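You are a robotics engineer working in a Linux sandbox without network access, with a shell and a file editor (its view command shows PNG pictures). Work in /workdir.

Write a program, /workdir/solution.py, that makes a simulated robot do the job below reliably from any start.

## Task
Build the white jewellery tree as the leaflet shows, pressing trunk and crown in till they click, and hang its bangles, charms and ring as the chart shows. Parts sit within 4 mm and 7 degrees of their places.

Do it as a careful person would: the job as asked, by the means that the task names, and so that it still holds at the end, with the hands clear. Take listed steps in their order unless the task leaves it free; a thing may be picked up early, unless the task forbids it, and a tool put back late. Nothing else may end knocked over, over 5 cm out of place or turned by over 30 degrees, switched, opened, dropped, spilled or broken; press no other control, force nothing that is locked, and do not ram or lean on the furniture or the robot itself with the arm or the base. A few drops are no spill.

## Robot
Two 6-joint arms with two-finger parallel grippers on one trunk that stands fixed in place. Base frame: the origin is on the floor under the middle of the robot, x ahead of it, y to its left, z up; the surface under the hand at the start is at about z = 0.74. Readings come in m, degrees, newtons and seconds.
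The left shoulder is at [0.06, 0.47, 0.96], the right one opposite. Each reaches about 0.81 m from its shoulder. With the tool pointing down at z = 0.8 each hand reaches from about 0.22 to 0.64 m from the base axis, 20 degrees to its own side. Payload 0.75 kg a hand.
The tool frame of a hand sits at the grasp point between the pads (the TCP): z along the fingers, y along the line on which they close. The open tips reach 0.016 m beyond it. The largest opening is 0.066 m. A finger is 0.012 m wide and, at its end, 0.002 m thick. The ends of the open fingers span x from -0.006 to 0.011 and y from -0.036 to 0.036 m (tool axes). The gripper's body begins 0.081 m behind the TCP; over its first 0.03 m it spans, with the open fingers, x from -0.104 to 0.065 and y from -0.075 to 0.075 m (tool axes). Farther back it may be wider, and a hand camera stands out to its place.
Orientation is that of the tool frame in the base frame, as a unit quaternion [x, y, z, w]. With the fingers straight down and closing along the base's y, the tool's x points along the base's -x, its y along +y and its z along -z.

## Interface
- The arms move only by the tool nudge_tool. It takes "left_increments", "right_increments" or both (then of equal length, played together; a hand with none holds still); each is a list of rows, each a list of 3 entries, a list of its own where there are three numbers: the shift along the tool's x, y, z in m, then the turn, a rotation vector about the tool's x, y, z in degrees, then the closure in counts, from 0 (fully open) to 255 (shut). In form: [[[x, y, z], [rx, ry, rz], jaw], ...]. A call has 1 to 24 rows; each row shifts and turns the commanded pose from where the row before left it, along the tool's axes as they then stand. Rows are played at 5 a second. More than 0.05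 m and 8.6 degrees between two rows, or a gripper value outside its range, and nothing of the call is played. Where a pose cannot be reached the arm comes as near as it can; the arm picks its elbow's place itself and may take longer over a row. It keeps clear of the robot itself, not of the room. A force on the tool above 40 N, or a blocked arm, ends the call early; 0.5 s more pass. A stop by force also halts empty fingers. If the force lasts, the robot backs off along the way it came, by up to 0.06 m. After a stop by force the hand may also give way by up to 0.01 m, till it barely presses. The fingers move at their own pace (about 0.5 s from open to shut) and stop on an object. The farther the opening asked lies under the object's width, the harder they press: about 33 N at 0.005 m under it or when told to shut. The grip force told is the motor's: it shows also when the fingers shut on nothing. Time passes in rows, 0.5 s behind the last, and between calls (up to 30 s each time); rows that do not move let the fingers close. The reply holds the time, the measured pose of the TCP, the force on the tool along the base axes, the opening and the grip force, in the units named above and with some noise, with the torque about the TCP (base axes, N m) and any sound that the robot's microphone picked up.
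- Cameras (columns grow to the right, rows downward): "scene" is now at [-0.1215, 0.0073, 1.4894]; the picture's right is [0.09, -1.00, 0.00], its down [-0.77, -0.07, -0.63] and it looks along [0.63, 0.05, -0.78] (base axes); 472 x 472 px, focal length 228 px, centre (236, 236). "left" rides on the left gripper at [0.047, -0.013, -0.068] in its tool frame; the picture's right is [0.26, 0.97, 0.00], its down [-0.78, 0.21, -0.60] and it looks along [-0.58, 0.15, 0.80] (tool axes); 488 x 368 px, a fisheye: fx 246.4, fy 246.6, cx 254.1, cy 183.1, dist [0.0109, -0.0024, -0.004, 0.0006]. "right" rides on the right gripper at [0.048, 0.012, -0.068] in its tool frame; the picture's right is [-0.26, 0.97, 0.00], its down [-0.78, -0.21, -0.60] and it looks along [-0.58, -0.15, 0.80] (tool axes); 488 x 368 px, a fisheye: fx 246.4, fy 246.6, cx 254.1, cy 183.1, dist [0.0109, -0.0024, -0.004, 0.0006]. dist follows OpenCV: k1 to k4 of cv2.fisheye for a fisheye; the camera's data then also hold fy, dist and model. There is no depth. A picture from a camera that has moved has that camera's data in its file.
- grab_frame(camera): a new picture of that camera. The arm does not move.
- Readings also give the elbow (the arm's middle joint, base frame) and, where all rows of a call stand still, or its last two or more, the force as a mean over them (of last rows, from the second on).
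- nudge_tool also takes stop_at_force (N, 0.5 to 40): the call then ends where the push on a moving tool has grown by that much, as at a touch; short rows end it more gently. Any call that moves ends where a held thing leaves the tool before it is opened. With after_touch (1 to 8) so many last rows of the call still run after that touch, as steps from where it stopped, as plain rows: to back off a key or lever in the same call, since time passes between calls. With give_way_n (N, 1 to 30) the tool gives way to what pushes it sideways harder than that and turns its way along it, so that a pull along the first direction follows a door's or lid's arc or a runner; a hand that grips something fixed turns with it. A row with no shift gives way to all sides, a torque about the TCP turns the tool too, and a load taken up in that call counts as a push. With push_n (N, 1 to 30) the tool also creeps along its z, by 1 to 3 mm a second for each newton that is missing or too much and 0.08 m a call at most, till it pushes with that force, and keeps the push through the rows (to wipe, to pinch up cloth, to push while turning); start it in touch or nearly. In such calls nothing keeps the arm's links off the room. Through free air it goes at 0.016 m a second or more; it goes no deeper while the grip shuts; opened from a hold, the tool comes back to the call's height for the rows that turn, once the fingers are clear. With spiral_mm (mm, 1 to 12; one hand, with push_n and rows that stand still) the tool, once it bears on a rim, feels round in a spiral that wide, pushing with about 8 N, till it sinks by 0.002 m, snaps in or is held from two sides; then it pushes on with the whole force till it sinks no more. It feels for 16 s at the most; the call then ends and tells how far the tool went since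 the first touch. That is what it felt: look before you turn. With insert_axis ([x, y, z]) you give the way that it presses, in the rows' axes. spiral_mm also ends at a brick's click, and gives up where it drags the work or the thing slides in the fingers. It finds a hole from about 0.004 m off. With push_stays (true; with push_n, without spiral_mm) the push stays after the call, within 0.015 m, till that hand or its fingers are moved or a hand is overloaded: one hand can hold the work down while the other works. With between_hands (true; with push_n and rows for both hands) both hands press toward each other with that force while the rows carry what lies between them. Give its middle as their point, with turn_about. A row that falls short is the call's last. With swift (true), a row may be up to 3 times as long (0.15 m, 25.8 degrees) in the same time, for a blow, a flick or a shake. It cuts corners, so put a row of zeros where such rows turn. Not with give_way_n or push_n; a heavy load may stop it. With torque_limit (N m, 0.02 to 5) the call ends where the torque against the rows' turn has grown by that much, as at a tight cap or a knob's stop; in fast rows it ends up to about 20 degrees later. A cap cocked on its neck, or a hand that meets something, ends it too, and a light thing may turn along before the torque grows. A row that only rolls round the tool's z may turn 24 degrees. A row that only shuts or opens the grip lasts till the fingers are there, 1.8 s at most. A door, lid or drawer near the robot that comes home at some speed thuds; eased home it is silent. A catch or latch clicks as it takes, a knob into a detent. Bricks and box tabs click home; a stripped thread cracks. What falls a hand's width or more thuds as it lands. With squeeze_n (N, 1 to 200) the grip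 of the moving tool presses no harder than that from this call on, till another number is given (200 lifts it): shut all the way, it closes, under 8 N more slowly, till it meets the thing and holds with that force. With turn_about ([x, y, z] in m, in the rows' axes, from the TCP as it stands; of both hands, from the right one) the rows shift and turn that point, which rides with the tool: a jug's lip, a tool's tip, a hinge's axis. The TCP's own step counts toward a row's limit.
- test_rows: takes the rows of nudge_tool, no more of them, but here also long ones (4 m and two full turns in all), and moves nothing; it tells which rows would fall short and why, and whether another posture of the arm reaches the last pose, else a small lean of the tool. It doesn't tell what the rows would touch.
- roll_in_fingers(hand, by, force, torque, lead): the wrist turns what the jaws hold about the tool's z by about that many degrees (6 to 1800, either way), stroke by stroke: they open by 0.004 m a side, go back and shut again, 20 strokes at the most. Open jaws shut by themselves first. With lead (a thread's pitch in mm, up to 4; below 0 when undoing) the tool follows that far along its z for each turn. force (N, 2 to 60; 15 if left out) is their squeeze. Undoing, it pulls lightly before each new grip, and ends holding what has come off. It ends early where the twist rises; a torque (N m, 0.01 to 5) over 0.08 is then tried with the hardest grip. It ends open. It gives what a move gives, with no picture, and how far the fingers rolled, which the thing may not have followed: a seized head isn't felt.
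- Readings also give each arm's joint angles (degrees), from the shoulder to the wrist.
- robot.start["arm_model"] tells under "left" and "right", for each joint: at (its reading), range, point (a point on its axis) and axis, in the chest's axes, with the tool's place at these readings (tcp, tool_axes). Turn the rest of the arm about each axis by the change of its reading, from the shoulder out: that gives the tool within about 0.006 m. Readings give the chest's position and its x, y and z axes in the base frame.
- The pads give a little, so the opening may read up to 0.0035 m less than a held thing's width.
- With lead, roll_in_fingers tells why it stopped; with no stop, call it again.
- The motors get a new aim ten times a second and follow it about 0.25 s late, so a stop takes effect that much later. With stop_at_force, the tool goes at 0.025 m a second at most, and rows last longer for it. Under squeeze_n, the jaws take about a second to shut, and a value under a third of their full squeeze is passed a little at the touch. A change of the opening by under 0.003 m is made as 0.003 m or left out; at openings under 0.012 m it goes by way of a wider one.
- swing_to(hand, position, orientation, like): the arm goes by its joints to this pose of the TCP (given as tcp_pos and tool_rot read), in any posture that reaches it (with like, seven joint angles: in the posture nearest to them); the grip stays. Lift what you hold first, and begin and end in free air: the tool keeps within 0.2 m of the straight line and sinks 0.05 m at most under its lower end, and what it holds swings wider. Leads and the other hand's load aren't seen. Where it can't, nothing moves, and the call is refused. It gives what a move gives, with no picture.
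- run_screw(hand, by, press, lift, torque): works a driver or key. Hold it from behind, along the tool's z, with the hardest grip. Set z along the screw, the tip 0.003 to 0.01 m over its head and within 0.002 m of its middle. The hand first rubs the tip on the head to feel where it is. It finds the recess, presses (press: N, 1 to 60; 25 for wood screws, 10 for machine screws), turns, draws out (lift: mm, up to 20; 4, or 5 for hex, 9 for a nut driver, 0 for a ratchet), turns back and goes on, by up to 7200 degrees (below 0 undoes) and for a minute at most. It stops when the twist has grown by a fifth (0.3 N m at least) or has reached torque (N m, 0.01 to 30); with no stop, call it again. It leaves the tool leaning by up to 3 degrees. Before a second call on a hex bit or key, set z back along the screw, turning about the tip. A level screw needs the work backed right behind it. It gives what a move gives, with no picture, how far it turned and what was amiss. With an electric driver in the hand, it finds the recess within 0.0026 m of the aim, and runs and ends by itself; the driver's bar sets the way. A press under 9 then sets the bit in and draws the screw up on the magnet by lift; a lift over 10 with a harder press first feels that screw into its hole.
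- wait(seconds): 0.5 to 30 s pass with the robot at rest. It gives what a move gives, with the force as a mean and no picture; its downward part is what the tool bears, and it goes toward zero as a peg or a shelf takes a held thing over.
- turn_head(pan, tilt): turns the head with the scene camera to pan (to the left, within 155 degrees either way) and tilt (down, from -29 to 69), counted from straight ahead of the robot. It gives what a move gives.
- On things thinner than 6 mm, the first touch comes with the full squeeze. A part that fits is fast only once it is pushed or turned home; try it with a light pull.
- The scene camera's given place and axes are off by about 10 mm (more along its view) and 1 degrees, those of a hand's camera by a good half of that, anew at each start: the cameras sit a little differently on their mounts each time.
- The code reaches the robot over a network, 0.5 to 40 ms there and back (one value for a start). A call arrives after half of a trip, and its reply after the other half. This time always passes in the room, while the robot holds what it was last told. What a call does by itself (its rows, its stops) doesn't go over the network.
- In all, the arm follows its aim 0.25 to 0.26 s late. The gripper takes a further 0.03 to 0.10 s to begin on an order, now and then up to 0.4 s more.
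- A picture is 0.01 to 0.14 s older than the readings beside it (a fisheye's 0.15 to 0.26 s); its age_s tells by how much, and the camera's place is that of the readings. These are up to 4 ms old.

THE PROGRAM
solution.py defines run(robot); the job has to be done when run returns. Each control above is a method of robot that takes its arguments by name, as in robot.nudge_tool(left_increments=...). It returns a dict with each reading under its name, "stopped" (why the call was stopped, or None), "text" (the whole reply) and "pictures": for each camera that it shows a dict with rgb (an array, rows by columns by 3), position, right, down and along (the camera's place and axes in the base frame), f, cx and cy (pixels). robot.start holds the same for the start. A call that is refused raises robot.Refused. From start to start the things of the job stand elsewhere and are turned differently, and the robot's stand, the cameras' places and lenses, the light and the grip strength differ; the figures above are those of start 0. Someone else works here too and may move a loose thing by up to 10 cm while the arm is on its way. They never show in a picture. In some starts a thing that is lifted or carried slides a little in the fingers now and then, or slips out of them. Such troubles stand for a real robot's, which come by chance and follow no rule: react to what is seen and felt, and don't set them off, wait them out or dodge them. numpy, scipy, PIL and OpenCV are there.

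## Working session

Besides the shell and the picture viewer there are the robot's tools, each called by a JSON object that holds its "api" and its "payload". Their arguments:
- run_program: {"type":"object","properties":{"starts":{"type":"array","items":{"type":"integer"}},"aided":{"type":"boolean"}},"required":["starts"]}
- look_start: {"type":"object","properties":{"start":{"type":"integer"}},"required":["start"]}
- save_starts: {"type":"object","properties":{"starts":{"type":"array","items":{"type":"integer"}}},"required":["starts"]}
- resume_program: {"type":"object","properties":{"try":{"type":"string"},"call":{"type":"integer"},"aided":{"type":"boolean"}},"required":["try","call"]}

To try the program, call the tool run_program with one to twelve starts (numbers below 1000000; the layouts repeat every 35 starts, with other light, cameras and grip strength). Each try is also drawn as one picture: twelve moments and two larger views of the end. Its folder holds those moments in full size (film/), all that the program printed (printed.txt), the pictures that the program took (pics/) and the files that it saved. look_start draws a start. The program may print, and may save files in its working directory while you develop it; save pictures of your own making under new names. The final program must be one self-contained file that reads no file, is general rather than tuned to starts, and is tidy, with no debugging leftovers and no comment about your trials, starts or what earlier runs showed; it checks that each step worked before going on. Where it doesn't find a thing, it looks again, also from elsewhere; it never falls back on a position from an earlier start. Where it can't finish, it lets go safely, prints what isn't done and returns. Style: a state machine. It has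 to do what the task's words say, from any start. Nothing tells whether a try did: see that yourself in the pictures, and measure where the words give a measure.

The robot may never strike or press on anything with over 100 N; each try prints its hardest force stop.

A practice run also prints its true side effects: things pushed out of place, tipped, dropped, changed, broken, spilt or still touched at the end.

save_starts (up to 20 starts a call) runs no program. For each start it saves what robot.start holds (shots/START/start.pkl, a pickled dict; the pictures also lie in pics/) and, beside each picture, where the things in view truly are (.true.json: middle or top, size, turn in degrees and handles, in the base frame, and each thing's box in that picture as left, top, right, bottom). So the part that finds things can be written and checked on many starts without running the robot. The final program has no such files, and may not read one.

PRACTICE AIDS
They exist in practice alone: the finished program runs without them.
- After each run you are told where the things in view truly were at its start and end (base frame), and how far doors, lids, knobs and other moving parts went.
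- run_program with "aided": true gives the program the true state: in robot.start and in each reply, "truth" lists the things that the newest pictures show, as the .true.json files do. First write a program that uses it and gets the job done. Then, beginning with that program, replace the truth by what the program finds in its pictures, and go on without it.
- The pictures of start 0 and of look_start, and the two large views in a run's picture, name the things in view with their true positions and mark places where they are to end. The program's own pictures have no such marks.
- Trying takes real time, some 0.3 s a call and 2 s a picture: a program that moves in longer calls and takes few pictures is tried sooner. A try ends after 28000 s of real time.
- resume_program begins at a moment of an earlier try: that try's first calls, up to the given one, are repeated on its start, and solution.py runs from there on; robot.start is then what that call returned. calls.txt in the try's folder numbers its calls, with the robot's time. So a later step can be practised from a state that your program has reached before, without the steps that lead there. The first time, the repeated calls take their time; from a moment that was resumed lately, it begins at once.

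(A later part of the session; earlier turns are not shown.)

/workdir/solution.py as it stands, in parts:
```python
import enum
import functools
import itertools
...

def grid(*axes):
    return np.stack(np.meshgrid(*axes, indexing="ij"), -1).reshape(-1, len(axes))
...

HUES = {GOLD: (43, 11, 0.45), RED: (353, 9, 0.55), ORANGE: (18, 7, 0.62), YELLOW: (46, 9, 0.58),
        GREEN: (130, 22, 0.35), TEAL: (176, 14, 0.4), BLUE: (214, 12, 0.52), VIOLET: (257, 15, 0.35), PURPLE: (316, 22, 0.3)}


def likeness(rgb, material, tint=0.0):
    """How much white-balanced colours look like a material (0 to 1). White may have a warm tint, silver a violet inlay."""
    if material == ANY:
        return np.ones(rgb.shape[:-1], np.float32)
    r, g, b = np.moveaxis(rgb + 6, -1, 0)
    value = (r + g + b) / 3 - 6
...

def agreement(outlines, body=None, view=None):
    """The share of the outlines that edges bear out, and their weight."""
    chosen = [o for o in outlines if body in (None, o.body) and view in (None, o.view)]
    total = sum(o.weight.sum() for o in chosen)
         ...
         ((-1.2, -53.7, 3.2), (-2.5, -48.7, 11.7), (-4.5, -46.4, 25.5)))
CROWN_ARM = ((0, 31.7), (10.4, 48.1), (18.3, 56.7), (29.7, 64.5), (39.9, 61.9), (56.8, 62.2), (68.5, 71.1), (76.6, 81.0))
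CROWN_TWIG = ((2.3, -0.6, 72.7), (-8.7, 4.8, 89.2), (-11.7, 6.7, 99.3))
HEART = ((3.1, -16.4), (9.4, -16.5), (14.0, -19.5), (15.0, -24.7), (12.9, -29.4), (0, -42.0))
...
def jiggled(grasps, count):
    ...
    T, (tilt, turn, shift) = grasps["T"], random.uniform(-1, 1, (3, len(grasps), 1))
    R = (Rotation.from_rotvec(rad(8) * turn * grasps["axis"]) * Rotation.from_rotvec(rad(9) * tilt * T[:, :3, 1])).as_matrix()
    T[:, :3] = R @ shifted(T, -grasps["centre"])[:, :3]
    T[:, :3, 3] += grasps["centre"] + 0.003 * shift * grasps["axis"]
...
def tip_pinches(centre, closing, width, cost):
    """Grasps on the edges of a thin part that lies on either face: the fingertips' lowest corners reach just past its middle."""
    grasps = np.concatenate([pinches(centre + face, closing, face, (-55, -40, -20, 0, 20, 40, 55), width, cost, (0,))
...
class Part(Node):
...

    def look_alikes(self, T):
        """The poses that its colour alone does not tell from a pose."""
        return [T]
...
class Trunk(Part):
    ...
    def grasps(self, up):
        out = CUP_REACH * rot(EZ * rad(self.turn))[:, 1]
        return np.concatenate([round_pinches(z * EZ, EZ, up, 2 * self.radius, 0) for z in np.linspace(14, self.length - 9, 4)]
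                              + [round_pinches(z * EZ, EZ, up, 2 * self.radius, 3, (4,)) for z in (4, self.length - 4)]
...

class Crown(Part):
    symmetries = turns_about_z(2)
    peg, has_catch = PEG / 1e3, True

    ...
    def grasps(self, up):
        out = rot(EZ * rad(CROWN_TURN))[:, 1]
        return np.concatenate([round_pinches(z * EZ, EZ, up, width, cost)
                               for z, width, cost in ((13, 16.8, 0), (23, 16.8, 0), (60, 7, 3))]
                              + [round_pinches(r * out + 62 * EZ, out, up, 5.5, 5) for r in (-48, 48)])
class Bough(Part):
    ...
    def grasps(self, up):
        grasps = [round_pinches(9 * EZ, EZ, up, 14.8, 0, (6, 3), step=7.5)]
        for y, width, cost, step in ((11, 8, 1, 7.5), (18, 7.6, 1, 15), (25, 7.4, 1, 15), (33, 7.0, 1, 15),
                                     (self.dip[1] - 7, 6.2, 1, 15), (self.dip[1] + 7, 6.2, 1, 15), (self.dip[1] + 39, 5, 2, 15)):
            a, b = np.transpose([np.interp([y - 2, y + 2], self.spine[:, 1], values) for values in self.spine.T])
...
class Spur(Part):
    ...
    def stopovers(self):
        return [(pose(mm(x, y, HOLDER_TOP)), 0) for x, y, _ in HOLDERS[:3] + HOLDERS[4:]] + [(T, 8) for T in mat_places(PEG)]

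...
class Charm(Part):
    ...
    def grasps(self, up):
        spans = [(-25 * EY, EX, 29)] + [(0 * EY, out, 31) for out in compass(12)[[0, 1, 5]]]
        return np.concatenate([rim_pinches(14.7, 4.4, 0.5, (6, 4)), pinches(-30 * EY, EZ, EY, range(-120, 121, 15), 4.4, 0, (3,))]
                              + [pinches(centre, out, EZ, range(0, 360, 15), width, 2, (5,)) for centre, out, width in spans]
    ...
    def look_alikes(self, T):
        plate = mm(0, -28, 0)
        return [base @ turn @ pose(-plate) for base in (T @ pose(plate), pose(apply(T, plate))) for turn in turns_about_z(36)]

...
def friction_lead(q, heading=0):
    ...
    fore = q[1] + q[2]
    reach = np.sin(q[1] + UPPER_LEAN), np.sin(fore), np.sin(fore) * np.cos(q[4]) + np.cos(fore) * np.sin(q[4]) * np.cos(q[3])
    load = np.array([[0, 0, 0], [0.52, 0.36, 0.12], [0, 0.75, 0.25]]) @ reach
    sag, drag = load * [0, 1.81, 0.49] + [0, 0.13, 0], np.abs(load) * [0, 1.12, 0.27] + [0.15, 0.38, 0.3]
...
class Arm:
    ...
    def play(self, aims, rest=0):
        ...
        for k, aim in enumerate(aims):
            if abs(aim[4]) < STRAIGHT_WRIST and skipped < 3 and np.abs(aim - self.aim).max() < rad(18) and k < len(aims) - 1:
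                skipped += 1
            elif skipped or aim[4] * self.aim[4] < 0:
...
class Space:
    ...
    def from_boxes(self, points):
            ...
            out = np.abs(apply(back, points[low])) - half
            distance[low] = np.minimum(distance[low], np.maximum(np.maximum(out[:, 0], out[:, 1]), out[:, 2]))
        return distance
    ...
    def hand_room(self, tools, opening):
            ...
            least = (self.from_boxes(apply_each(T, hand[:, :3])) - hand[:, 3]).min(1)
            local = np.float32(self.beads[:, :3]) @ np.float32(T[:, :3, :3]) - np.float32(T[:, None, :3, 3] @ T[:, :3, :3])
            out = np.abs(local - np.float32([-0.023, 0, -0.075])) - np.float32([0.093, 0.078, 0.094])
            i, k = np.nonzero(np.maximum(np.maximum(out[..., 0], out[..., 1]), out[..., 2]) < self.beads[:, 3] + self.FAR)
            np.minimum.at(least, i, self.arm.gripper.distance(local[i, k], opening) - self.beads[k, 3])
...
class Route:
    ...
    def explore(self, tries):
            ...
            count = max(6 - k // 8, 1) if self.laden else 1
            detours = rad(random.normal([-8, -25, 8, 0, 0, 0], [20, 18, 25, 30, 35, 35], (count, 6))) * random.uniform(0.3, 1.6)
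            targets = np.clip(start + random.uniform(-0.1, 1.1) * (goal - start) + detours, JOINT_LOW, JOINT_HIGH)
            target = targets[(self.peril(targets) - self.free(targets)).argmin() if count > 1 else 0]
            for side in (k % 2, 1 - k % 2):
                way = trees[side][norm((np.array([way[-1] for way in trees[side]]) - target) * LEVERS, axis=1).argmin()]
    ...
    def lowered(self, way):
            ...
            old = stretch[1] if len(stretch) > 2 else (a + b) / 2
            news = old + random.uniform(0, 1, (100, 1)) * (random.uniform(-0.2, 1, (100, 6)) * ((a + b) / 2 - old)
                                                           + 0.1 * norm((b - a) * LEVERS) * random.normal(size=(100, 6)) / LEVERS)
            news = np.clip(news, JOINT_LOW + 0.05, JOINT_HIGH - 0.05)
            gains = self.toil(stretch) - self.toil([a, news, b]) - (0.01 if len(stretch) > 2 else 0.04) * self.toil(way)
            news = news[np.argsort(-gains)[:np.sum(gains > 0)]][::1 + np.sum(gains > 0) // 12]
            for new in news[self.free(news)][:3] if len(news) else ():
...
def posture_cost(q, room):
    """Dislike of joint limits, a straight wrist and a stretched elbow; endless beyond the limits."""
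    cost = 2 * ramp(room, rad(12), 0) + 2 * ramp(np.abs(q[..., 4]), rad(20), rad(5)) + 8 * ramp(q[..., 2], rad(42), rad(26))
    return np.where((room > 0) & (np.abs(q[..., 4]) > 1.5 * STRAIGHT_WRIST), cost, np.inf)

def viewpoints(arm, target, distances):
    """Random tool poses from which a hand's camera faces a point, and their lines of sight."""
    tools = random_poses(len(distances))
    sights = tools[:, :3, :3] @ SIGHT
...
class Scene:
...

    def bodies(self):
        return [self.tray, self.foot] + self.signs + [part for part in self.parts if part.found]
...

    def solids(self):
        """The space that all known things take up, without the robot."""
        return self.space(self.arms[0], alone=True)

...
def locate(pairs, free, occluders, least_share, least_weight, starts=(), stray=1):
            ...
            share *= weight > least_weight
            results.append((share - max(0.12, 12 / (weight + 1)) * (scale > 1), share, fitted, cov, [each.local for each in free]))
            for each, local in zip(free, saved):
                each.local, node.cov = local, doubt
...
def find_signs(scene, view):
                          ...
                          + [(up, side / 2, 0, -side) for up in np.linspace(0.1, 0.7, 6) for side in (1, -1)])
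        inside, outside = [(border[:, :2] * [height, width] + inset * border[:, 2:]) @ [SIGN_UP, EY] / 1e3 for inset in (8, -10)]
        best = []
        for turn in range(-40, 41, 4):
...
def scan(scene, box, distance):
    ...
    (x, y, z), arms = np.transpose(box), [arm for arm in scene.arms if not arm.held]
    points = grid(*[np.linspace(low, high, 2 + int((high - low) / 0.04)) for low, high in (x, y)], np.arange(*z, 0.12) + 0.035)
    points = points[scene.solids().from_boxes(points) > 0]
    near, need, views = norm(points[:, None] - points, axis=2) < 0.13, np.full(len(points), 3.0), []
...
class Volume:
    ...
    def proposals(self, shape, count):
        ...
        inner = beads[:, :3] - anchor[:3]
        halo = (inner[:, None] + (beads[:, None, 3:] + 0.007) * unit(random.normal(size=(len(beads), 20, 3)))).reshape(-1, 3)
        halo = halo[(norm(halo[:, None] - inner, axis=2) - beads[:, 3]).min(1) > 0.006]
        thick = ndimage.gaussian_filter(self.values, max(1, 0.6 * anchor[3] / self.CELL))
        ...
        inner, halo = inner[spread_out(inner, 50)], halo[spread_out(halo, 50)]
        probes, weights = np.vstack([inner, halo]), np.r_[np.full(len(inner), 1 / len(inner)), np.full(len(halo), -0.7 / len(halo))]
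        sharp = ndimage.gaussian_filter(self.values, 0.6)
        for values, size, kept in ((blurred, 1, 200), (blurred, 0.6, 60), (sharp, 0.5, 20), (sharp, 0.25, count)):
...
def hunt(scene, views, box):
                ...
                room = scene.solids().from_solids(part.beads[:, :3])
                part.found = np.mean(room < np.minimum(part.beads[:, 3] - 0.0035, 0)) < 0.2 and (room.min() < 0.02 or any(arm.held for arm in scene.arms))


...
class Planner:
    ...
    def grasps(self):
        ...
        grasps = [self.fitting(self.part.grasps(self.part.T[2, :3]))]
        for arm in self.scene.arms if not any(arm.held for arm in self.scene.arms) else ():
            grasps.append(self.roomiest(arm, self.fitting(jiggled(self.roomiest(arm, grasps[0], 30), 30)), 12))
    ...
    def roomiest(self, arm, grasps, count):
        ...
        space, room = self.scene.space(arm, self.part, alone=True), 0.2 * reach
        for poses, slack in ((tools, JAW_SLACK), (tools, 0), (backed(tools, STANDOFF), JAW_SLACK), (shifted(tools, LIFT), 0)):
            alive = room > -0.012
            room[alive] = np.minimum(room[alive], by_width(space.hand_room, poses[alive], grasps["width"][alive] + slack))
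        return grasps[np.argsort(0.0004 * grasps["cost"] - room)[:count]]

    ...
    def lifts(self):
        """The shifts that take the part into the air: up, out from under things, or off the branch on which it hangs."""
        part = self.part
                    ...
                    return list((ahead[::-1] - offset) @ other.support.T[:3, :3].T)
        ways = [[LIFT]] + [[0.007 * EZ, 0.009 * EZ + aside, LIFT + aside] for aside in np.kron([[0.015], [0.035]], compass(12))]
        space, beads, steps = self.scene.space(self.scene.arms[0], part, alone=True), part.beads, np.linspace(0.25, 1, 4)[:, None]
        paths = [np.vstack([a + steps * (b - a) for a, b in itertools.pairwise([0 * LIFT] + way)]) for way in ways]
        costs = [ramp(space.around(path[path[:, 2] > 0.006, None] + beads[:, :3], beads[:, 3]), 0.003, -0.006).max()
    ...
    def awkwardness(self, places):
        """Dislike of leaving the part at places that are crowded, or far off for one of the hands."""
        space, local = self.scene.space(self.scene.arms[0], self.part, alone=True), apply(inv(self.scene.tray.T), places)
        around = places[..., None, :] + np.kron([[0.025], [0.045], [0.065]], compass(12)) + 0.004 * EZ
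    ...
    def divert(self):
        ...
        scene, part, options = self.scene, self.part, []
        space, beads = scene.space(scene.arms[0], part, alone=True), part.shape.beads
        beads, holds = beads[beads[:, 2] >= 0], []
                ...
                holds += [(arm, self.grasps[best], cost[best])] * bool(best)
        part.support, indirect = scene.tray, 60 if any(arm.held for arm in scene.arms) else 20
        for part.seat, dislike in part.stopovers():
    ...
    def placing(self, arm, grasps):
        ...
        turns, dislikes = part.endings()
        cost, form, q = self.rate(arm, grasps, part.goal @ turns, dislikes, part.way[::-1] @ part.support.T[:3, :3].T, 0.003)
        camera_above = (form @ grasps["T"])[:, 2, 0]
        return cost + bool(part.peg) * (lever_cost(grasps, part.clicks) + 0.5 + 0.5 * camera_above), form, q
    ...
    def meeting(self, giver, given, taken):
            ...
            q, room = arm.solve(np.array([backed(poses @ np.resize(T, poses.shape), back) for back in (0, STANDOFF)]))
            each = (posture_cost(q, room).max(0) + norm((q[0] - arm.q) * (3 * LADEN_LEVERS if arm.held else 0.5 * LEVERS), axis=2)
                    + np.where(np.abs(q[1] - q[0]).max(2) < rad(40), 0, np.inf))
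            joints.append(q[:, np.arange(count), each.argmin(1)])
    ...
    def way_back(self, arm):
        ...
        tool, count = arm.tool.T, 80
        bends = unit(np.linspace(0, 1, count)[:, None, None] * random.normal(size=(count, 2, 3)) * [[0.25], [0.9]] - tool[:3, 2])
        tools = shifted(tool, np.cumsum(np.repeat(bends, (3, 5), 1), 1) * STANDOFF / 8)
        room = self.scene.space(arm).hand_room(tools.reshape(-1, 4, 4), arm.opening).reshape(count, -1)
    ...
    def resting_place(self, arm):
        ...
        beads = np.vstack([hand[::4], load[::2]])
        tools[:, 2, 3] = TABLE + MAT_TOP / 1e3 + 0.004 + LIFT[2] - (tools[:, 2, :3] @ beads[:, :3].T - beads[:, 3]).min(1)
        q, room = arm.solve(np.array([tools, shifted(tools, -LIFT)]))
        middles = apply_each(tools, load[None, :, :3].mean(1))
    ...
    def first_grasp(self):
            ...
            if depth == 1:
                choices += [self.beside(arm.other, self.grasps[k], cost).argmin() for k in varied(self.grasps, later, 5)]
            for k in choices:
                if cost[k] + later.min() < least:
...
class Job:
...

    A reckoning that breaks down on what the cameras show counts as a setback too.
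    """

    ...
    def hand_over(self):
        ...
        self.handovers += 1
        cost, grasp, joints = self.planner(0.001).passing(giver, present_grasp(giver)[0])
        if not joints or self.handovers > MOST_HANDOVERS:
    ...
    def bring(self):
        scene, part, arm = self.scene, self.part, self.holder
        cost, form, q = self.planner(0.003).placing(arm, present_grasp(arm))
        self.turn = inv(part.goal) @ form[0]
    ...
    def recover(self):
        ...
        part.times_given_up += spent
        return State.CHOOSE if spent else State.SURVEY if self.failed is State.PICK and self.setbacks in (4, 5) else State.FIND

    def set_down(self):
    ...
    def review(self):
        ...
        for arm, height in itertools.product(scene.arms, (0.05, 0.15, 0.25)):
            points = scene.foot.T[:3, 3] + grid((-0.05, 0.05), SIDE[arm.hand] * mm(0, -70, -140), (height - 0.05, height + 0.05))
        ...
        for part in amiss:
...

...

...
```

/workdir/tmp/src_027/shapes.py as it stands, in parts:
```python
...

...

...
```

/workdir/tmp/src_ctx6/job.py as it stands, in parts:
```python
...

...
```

```bash
cd /workdir; export OMP_NUM_THREADS=1 OPENBLAS_NUM_THREADS=1; cat > tmp/e4.py <<'E'
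exec(open('tmp/ed.py').read())
sub('kin','import enum\n','''"""Build the jewellery tree, and hang its bangles, charms and ring.

Models of the tray and of the parts are fitted to the edges in the hand cameras' pictures, which
also shows how far the arms' readings are off. Each part is picked up, measured in the fingers by
the other hand's camera, brought in under that camera's watch, and looked at once it is let go.

The file runs from geometry, shapes and pictures over the arms and the planning to the state machine, Job.
Lengths are in m and angles in rad, unless said otherwise; shapes are drawn in mm and degrees.
"""

import enum
''')
sub('shapes','''        spread = np.block([[R, cross(about[:3, 3], R.T).T], [0 * R, R]]) * np.r_[np.ones(3) * mm / 1e3, rad(np.ones(3) * degrees)]
''','''        sizes = np.r_[np.ones(3) * mm / 1e3, rad(np.ones(3) * degrees)]
        spread = np.block([[R, cross(about[:3, 3], R.T).T], [0 * R, R]]) * sizes
''')
sub('vision','HUES = {GOLD','# Hue and its spread in degrees, and the least saturation.\nHUES = {GOLD',
' VIOLET: (257, 15, 0.35), PURPLE',' VIOLET: (257, 15, 0.35),\n        PURPLE',
'''(0 to 1). White may have a warm tint, silver a violet inlay."""''','''(0 to 1).

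    White may have a warm tint, silver a violet inlay.
    """''',
'def agreement(outlines, body=None, view=None):','def agreement(outlines, body=None):',' and view in (None, o.view)]',']')
sub('parts',' (56.8, 62.2), (68.5, 71.1)',' (56.8, 62.2),\n             (68.5, 71.1)',
'''    R = (Rotation.from_rotvec(rad(8) * turn * grasps["axis"]) * Rotation.from_rotvec(rad(9) * tilt * T[:, :3, 1])).as_matrix()
    T[:, :3] = R @ shifted''','''    turns = Rotation.from_rotvec(rad(8) * turn * grasps["axis"]) * Rotation.from_rotvec(rad(9) * tilt * T[:, :3, 1])
    T[:, :3] = turns.as_matrix() @ shifted''',
'''a thin part that lies on either face: the fingertips' lowest corners reach just past its middle."""''','''a thin part that lies on either face: the fingertips reach just past its middle."""''',
('''        return np.concatenate([round_pinches(z * EZ, EZ, up, 2 * self.radius, 0)''','\n\nclass Crown'),
'''        width, cups = 2 * self.radius, np.array([out, -out]) + (self.length - CUP_DROP - 8) * EZ
        return np.concatenate([round_pinches(z * EZ, EZ, up, width, 0) for z in np.linspace(14, self.length - 9, 4)]
                              + [round_pinches(z * EZ, EZ, up, width, 3, (4,)) for z in (4, self.length - 4)]
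                              + [round_pinches(cup, EZ, up, 16.2, 2, (4,)) for cup in cups])
''',
'''        grasps = [round_pinches(9 * EZ, EZ, up, 14.8, 0, (6, 3), step=7.5)]''','''        grasps, dip = [round_pinches(9 * EZ, EZ, up, 14.8, 0, (6, 3), step=7.5)], self.dip[1]''',
'(self.dip[1] - 7, 6.2, 1, 15), (self.dip[1] + 7, 6.2, 1, 15), (self.dip[1] + 39, 5, 2, 15)','(dip - 7, 6.2, 1, 15), (dip + 7, 6.2, 1, 15), (dip + 39, 5, 2, 15)',
'''        return np.concatenate([round_pinches(z * EZ, EZ, up, width, cost)
                               for z, width, cost in ((4, 23, 3), (18, 13.4, 1), (23, 13, 0), (29, 12.5, 0), (37, 10, 2))])''',
'''        stretches = (4, 23, 3), (18, 13.4, 1), (23, 13, 0), (29, 12.5, 0), (37, 10, 2)
        return np.concatenate([round_pinches(z * EZ, EZ, up, width, cost) for z, width, cost in stretches])''',
'''        return [(pose(mm(x, y, HOLDER_TOP)), 0) for x, y, _ in HOLDERS[:3] + HOLDERS[4:]] + [(T, 8) for T in mat_places(PEG)]''',
'''        holders = [pose(mm(x, y, HOLDER_TOP)) for x, y, _ in HOLDERS[:3] + HOLDERS[4:]]
        return [(T, 0) for T in holders] + [(T, 8) for T in mat_places(PEG)]''',
('        return np.concatenate([rim_pinches(14.7, 4.4','\n    def look_alikes'),
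'''        walls = [(14.7 * out, out, 3) for out in compass(12)[:7]]
        return np.concatenate(
            [rim_pinches(14.7, 4.4, 0.5, (6, 4)), pinches(-30 * EY, EZ, EY, range(-120, 121, 15), 4.4, 0, (3,))]
            + [pinches(centre, out, EZ, range(0, 360, 15), width, 2, (5,)) for centre, out, width in spans]
            + [tip_pinches(*span, 9) for span in spans + walls])
''',
'''        return [base @ turn @ pose(-plate) for base in (T @ pose(plate), pose(apply(T, plate))) for turn in turns_about_z(36)]''',
'''        as_given, level = T @ pose(plate), pose(apply(T, plate))
        return [base @ turn @ pose(-plate) for base in (as_given, level) for turn in turns_about_z(36)]''')
sub('arm','''    reach = np.sin(q[1] + UPPER_LEAN), np.sin(fore), np.sin(fore) * np.cos(q[4]) + np.cos(fore) * np.sin(q[4]) * np.cos(q[3])
''','''    hand_reach = np.sin(fore) * np.cos(q[4]) + np.cos(fore) * np.sin(q[4]) * np.cos(q[3])
    reach = np.sin(q[1] + UPPER_LEAN), np.sin(fore), hand_reach
''',
'''            if abs(aim[4]) < STRAIGHT_WRIST and skipped < 3 and np.abs(aim - self.aim).max() < rad(18) and k < len(aims) - 1:
''','''            may_skip = skipped < 3 and np.abs(aim - self.aim).max() < rad(18) and k < len(aims) - 1
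            if may_skip and abs(aim[4]) < STRAIGHT_WRIST:
''',
'''            local = np.float32(self.beads[:, :3]) @ np.float32(T[:, :3, :3]) - np.float32(T[:, None, :3, 3] @ T[:, :3, :3])
''','''            axes = T[:, :3, :3]
            local = np.float32(self.beads[:, :3]) @ np.float32(axes) - np.float32(T[:, None, :3, 3] @ axes)
''',
'np.nonzero(np.maximum(np.maximum(out[..., 0], out[..., 1]), out[..., 2]) < self','np.nonzero(largest(out) < self',
'np.minimum(distance[low], np.maximum(np.maximum(out[:, 0], out[:, 1]), out[:, 2]))','np.minimum(distance[low], largest(out))',
'''            detours = rad(random.normal([-8, -25, 8, 0, 0, 0], [20, 18, 25, 30, 35, 35], (count, 6))) * random.uniform(0.3, 1.6)
            targets = np.clip(start + random.uniform(-0.1, 1.1) * (goal - start) + detours, JOINT_LOW, JOINT_HIGH)
''','''            detours = rad(random.normal([-8, -25, 8, 0, 0, 0], [20, 18, 25, 30, 35, 35], (count, 6)))
            targets = start + random.uniform(-0.1, 1.1) * (goal - start) + random.uniform(0.3, 1.6) * detours
            targets = np.clip(targets, JOINT_LOW, JOINT_HIGH)
''',
('            news = old + random.uniform','            gains ='),
'''            inward = random.uniform(-0.2, 1, (100, 6)) * ((a + b) / 2 - old)
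            aside = 0.1 * norm((b - a) * LEVERS) * random.normal(size=(100, 6)) / LEVERS
            news = np.clip(old + random.uniform(0, 1, (100, 1)) * (inward + aside), JOINT_LOW + 0.05, JOINT_HIGH - 0.05)
''',
'''            gains = self.toil(stretch) - self.toil([a, news, b]) - (0.01 if len(stretch) > 2 else 0.04) * self.toil(way)
''','''            worthwhile = (0.01 if len(stretch) > 2 else 0.04) * self.toil(way)
            gains = self.toil(stretch) - self.toil([a, news, b]) - worthwhile
''')
sub('kin','def grid(','''def largest(v):
    return np.maximum(np.maximum(v[..., 0], v[..., 1]), v[..., 2])


def grid(''')
sub('scene',('    cost = 2 * ramp(room, rad(12), 0)','\n\ndef viewpoints'),
'''    elbow, wrist = q[..., 2], np.abs(q[..., 4])
    cost = 2 * ramp(room, rad(12), 0) + 2 * ramp(wrist, rad(20), rad(5)) + 8 * ramp(elbow, rad(42), rad(26))
    return np.where((room > 0) & (wrist > 1.5 * STRAIGHT_WRIST), cost, np.inf)
''',
'''            results.append((share - max(0.12, 12 / (weight + 1)) * (scale > 1), share, fitted, cov, [each.local for each in free]))
''','''            merit = share - max(0.12, 12 / (weight + 1)) * (scale > 1)
            results.append((merit, share, fitted, cov, [each.local for each in free]))
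''')
sub('find','@ [SIGN_UP, EY] / 1e3 for inset','@ [SIGN_UP, EY] / 1e3\n                           for inset',
'''    points = grid(*[np.linspace(low, high, 2 + int((high - low) / 0.04)) for low, high in (x, y)], np.arange(*z, 0.12) + 0.035)
''','''    xs, ys = [np.linspace(low, high, 2 + int((high - low) / 0.04)) for low, high in (x, y)]
    points = grid(xs, ys, np.arange(*z, 0.12) + 0.035)
''',
'''        halo = (inner[:, None] + (beads[:, None, 3:] + 0.007) * unit(random.normal(size=(len(beads), 20, 3)))).reshape(-1, 3)
''','''        outward = unit(random.normal(size=(len(beads), 20, 3)))
        halo = (inner[:, None] + (beads[:, None, 3:] + 0.007) * outward).reshape(-1, 3)
''',
'''        probes, weights = np.vstack([inner, halo]), np.r_[np.full(len(inner), 1 / len(inner)), np.full(len(halo), -0.7 / len(halo))]
''','''        probes = np.vstack([inner, halo])
        weights = np.r_[np.full(len(inner), 1 / len(inner)), np.full(len(halo), -0.7 / len(halo))]
''',
'''                part.found = np.mean(room < np.minimum(part.beads[:, 3] - 0.0035, 0)) < 0.2 and (room.min() < 0.02 or any(arm.held for arm in scene.arms))
''','''                buried = np.mean(room < np.minimum(part.beads[:, 3] - 0.0035, 0)) >= 0.2
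                part.found = not buried and (room.min() < 0.02 or scene.holder is not None)
''')
sub('scene','    def bodies(self):','''    @property
    def holder(self):
        return next((arm for arm in self.arms if arm.held), None)

    def bodies(self):''',
'''    def solids(self):
        """The space that all known things take up, without the robot."""
        return self.space(self.arms[0], alone=True)''','''    def solids(self, without=None):
        """The space that all known things take up, the robot left aside."""
        return self.space(self.arms[0], without, alone=True)''')
sub('job','        return next((arm for arm in self.scene.arms if arm.held), None)','        return self.scene.holder')
sub('plan','self.scene.arms if not any(arm.held for arm in self.scene.arms) else ()','() if self.scene.holder else self.scene.arms',
'60 if any(arm.held for arm in scene.arms) else 20','60 if scene.holder else 20',
'''        for poses, slack in ((tools, JAW_SLACK), (tools, 0), (backed(tools, STANDOFF), JAW_SLACK), (shifted(tools, LIFT), 0)):
            alive = room > -0.012
            room[alive] = np.minimum(room[alive], by_width(space.hand_room, poses[alive], grasps["width"][alive] + slack))
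''','''        stages = (tools, JAW_SLACK), (tools, 0), (backed(tools, STANDOFF), JAW_SLACK), (shifted(tools, LIFT), 0)
        for poses, slack in stages:
            alive, widths = room > -0.012, grasps["width"] + slack
            room[alive] = np.minimum(room[alive], by_width(space.hand_room, poses[alive], widths[alive]))
''',
'up, out from under things, or off the branch on which it hangs.','up, out from under things, or off its branch.',
'''        ways = [[LIFT]] + [[0.007 * EZ, 0.009 * EZ + aside, LIFT + aside] for aside in np.kron([[0.015], [0.035]], compass(12))]
        space, beads, steps = self.scene.space(self.scene.arms[0], part, alone=True), part.beads, np.linspace(0.25, 1, 4)[:, None]
''','''        asides = np.kron([[0.015], [0.035]], compass(12))
        ways = [[LIFT]] + [[0.007 * EZ, 0.009 * EZ + aside, LIFT + aside] for aside in asides]
        space, beads, steps = self.scene.solids(part), part.beads, np.linspace(0.25, 1, 4)[:, None]
''',
'self.scene.space(self.scene.arms[0], self.part, alone=True), apply','self.scene.solids(self.part), apply',
'scene.space(scene.arms[0], part, alone=True), part.shape.beads','scene.solids(part), part.shape.beads',
'''        cost, form, q = self.rate(arm, grasps, part.goal @ turns, dislikes, part.way[::-1] @ part.support.T[:3, :3].T, 0.003)
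''','''        shifts = part.way[::-1] @ part.support.T[:3, :3].T
        cost, form, q = self.rate(arm, grasps, part.goal @ turns, dislikes, shifts, 0.003)
''',
'''            each = (posture_cost(q, room).max(0) + norm((q[0] - arm.q) * (3 * LADEN_LEVERS if arm.held else 0.5 * LEVERS), axis=2)
''','''            levers = 3 * LADEN_LEVERS if arm.held else 0.5 * LEVERS
            each = (posture_cost(q, room).max(0) + norm((q[0] - arm.q) * levers, axis=2)
''',
'''        bends = unit(np.linspace(0, 1, count)[:, None, None] * random.normal(size=(count, 2, 3)) * [[0.25], [0.9]] - tool[:3, 2])
''','''        swerves = np.linspace(0, 1, count)[:, None, None] * random.normal(size=(count, 2, 3)) * [[0.25], [0.9]]
        bends = unit(swerves - tool[:3, 2])
''',
'''        tools[:, 2, 3] = TABLE + MAT_TOP / 1e3 + 0.004 + LIFT[2] - (tools[:, 2, :3] @ beads[:, :3].T - beads[:, 3]).min(1)
''','''        lowest = (tools[:, 2, :3] @ beads[:, :3].T - beads[:, 3]).min(1)
        tools[:, 2, 3] = TABLE + MAT_TOP / 1e3 + 0.004 + LIFT[2] - lowest
''',
'cost).argmin() for k in varied(self.grasps, later, 5)]','cost).argmin()\n                            for k in varied(self.grasps, later, 5)]')
sub('job','''        return State.CHOOSE if spent else State.SURVEY if self.failed is State.PICK and self.setbacks in (4, 5) else State.FIND
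''','''        if spent:
            return State.CHOOSE
        return State.SURVEY if self.failed is State.PICK and self.setbacks in (4, 5) else State.FIND
''',
'''            points = scene.foot.T[:3, 3] + grid((-0.05, 0.05), SIDE[arm.hand] * mm(0, -70, -140), (height - 0.05, height + 0.05))
''','''            points = scene.foot.T[:3, 3] + grid(mm(-50, 50), SIDE[arm.hand] * mm(0, -70, -140), height + mm(-50, 50))
''',
'''            if not (refit(scene, views, part.doubt(1.5, 3), part.least_share) and part.sits()) and not (examine(scene, part) and part.sits()):
''','''            plainly_right = refit(scene, views, part.doubt(1.5, 3), part.least_share) and part.sits()
            if not (plainly_right or examine(scene, part) and part.sits()):
''',
'''        part.doubt(0, (0, 0, 60 * unsure)).loosen(slip * np.array([0.6, 0.35, 0.6]), slip * np.array([1, 1.8, 1]), pinch)
''','''        part.doubt(0, (0, 0, 60 * unsure)).loosen(*slip * np.array([(0.6, 0.35, 0.6), (1, 1.8, 1)]), pinch)
''',
'''        if self.scene.space(arm, part, alone=True).hand_room(self.tool_for(part.way[-1])[None], arm.opening)[0] < -0.003:
''','''        last = self.tool_for(part.way[-1])
        if self.scene.space(arm, part, alone=True).hand_room(last[None], arm.opening)[0] < -0.003:
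''',
'cost, grasp, joints = self.planner(0.001)','_, grasp, joints = self.planner(0.001)','"pass", "%.1f" % cost,','"pass", "%.1f" % _,',
'cost, form, q = self.planner(0.003).placing(arm','_, form, q = self.planner(0.003).placing(arm',
'''    A reckoning that breaks down on what the cameras show counts as a setback too.
''','''    BEGIN, SURVEY       find the tray, the signs and the loose parts
    CHOOSE, FIND        take the next part in the leaflet's order, and look at it closely
    PICK, DRAW          grip it, and lift it clear
    INSPECT, HAND_OVER  measure how it sits in the fingers, and change hands if need be
    BRING               carry it to its place, with the other hand's camera watching
    INSERT, PRESS       ease a peg into its socket, and press a catch home till it clicks
    HANG                thread a hoop onto its branch or spur
    RELEASE, VERIFY     let go, and see that the part sits
    RECOVER, SET_DOWN   after a setback: get clear and try anew, or lay the part on the mat
    REVIEW, FINISH      look the whole tree over, and take the hands away

    A reckoning that breaks down on what the cameras show counts as a setback too.
''')
E
python3 tmp/e4.py && ./mk.py final && awk 'length>120' solution.py; grep -n "mm=\|def loosen\|def doubt\|np.maximum(np.maximum" src/*.py | cut -c1-150; cat > tmp/eq.py <<'E'
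import numpy as np,runpy
A=runpy.run_path('tmp/final_027.py');B=runpy.run_path('solution.py')
ka=A['kit'](A['Node'](np.eye(4)));kb=B['kit'](B['Node'](np.eye(4)))
for a,b in zip(ka,kb):
    up=np.array([0.1,0.2,0.97]);ga,gb=a.grasps(up),b.grasps(up)
    assert all(np.allclose(ga[k],gb[k]) for k in ga.dtype.names),a.name
    assert np.allclose(a.shape.samples,b.shape.samples) and len(a.stopovers())==len(b.stopovers())
    assert np.allclose(a.look_alikes(a.seat),b.look_alikes(b.seat))
assert np.allclose(A['jiggled'](ga[:5],3)['T'],B['jiggled'](gb[:5],3)['T'])
q=np.array([.1,.4,1.2,.3,.8,.1]);assert np.allclose(A['friction_lead'](q,1),B['friction_lead'](q,1))
print('same')
E
python3 tmp/eq.py; sed -n 120,260p src/shapes.py
```

```text
2864 lines
src/kin.py:46:    return np.maximum(np.maximum(v[..., 0], v[..., 1]), v[..., 2])
src/shapes.py:153:    def doubt(self, mm, degrees):
src/shapes.py:157:    def loosen(self, mm, degrees, about=None):
same
def compass(count):
    """Level directions, evenly spread."""
    turn = np.arange(count)[:, None] * 2 * np.pi / count
    return np.cos(turn) * EX + np.sin(turn) * EY


class Node:
    """A frame whose pose in its parent is known to within a covariance; it may carry a shape.

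    Its share tells how well the latest pictures bore it out, if they should have shown it.
    """

    def __init__(self, local, shape=None, parent=None):
        self.local, self.shape, self.parent = local.copy(), shape, parent
        self.cov, self.share = None, 1

    @property
    def T(self):
        return self.local if self.parent is None else self.parent.T @ self.local

    @property
    def beads(self):
        return np.c_[apply(self.T, self.shape.beads[:, :3]), self.shape.beads[:, 3]]

    @property
    def marks(self):
        """A dozen points spread over it."""
        return self.beads[spread_out(self.shape.beads[:, :3], 12), :3]

    @property
    def middle(self):
        return apply(self.T, self.shape.beads[:, :3].mean(0))

    def doubt(self, mm, degrees):
        self.cov = np.diag(np.r_[np.ones(3) * mm / 1e3, rad(np.ones(3) * degrees)] ** 2 + 1e-12)
        return self

    def loosen(self, mm, degrees, about=None):
        """Add to the doubt a shift along, and a turn about, the axes of some pose."""
        about = pose(self.shape.beads[:, :3].mean(0)) if about is None else inv(self.T) @ about
        R = about[:3, :3]
        sizes = np.r_[np.ones(3) * mm / 1e3, rad(np.ones(3) * degrees)]
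        spread = np.block([[R, cross(about[:3, 3], R.T).T], [0 * R, R]]) * sizes
        self.cov = self.cov + spread @ spread.T
        return self

    def attach(self, parent):
        self.local = self.T if parent is None else inv(parent.T) @ self.T
        self.parent = parent

    def lineage(self):
        return [self] + (self.parent.lineage() if self.parent else [])


def hidden(eye, points, bodies, shrink=0.0004):
    """Which of the points lie behind a solid of the bodies, seen from the eye."""
    out = np.zeros(len(points), bool)
    for body in bodies:
        back = inv(body.T)
        o = apply(back, eye)
        d = (points - eye) @ back[:3, :3].T
        rods, boxes = body.shape.rods, body.shape.boxes
        dd = dot(d, d)[:, None]
        if len(rods):
            centre, axis = (rods[:, 0:3] + rods[:, 3:6]) / 2 - o, rods[:, 3:6] - rods[:, 0:3]
            half = norm(axis, axis=1) / 2
            i, k = np.nonzero(dot(centre, centre) - (d @ centre.T) ** 2 / dd < half ** 2 + rods[:, 6:8].max(1) ** 2)
            if len(i):
                axis, c, ray, h = axis[k] / (2 * half[k, None]), centre[k], d[i], half[k] - shrink
                h0, dh = -dot(c, axis), dot(ray, axis) + 1e-12
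                t1, t2 = (-h - h0) / dh, (h - h0) / dh
                low, high = np.maximum(np.minimum(t1, t2), 0), np.minimum(np.maximum(t1, t2), 1)
                p0, dp = -c - h0[:, None] * axis, ray - dh[:, None] * axis
                t = np.clip(-dot(p0, dp) / (dot(dp, dp) + 1e-12), low, high)
                radius = rods[k, 6] + (rods[k, 7] - rods[k, 6]) * (0.5 + (h0 + t * dh) / (2 * half[k]))
                widest = np.maximum(norm(p0 + low[:, None] * dp, axis=1), norm(p0 + high[:, None] * dp, axis=1))
                out[i[(low < high) & (norm(p0 + t[:, None] * dp, axis=1) < radius - shrink)
                      & (widest > rods[k, 8] + shrink)]] = True
        if len(boxes):
            centre, half = boxes[:, :3] - o, boxes[:, 3:] - shrink
            i, k = np.nonzero(dot(centre, centre) - (d @ centre.T) ** 2 / dd < dot(half, half))
            t1, t2 = (centre[k] - half[k]) / (d[i] + 1e-12), (centre[k] + half[k]) / (d[i] + 1e-12)
            low, high = np.minimum(t1, t2).max(1), np.maximum(t1, t2).min(1)
            out[i[np.maximum(low, 0) < np.minimum(high, 1)]] = True
    return out


# ------------------------------------------------------------- the gripper

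def prism(profile):
    """Corners (m) of a solid given as (x, z, lowest y, highest y) in mm."""
    return np.array([(x, y, z) for x, z, low, high in profile for y in (low, high)]) / 1e3


FINGER = prism([(-2.6, 15.5, 0, 2), (8.8, 15.5, 0, 2), (-21.5, -38, 5.4, 26), (19.5, -38, 5.4, 26)])
KNUCKLE = prism([(x, z, 5.4, 27) for x, z in
                 ((-22, -38), (18, -38), (24, -41.5), (27.5, -48), (27.5, -56), (22, -82), (-28, -82), (-28, -52))])
RAIL = prism([(x, z, -y, y) for x in (-28, 20) for z, y in ((-81, 75), (-103, 75), (-128, 52))])
HOUSING = prism([(x, z, -40, 40) for x in (-32, 28) for z in (-100, -165)])
BRACKET = prism([(x, z, -23, 23) for x, z in ((-30, -112), (-101, -93), (-112, -117), (-73, -137), (-30, -137))])
LENS_BOX = prism([(x, z, 2, 27) for x, z in ((24, -100), (66, -90), (66, -74), (52, -62), (40, -66))])
MOUNT = {"left": pose([0.0474, -0.0126, -0.0673], rot(rad([-31.156, -23.98, 72.45]))),
         "right": pose([0.0474, 0.0125, -0.0677], rot(rad([-25.70, -33.38, 100.82])))}
FINGER_TIP, TIP_HALF_WIDTH, PAD_MIDDLE, FULL_OPENING = 0.0155, 0.0057, 0.003, 0.066
PINCH = np.array([PAD_MIDDLE, 0, 0.01])


def finger_shape(side):
    """The outline of the light background around a finger, as its hand's camera sees it."""
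    shape, flip = Shape(LIGHT, 2), np.array([1, side, 1])
    shape.line(flip * (6.9, -0.1, 15), flip * (-1.4, -0.1, 15), -EZ, -side * EY)
    shape.line(flip * (-1.4, -0.1, 15), flip * (-25.6, 6.7, -51), unit(flip * (1, 1, 0)))
    back = flip * np.array([(8.5, 1.9, 15), (11.7, 8.8, -1), (14.6, 15.7, -16), (17.1, 21.6, -29)])
    knuckle = [flip * (15.3 + 11.8 * np.sin(a), 26.5, -50.5 + 11.8 * np.cos(a)) for a in rad(np.arange(30, 110, 15))]
    for points, out in ((back, -unit(flip)), (knuckle, -side * EY)):
        for a, b in itertools.pairwise(points):
            shape.line(a, b, out)
    return shape


def skin(corners, spacing):
    """Points spread over the hull of some corners."""
    weights = np.array([(a, b, 24 - a - b) for a in range(25) for b in range(25 - a)]) / 24
    points = np.vstack([weights @ corners[face] for face in ConvexHull(corners).simplices])
    kept, distance = list(corners), cKDTree(corners).query(points)[0]
    while distance.max() > spacing:
        kept.append(points[distance.argmax()])
        distance = np.minimum(distance, norm(points - kept[-1], axis=1))
    return np.array(kept)


class Gripper:
    """The gripper's bulk in the tool frame: convex pieces, and points on them."""

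    def __init__(self, hand):
        flip = np.array([1, -1, 1])
        pieces = [(FINGER, 1, 0), (FINGER * flip, -1, 0), (KNUCKLE, 1, 1), (KNUCKLE * flip, -1, 1),
                  (RAIL, 0, 3), (HOUSING, 0, 4), (BRACKET, 0, 4), (LENS_BOX * [1, SIDE[hand], 1], 0, 3)]
        self.corners = [(corners, slide) for corners, slide, _ in pieces]
        planes, points = [], []
        for corners, slide, margin in pieces:
```

```bash
cd /workdir; ./mk.py final; rm -rf tmp/src_028; cp -r src tmp/src_028; cp solution.py tmp/final_028.py; grep -c "open(\|pickle\|truth" solution.py
```

```text
2864 lines
0
```

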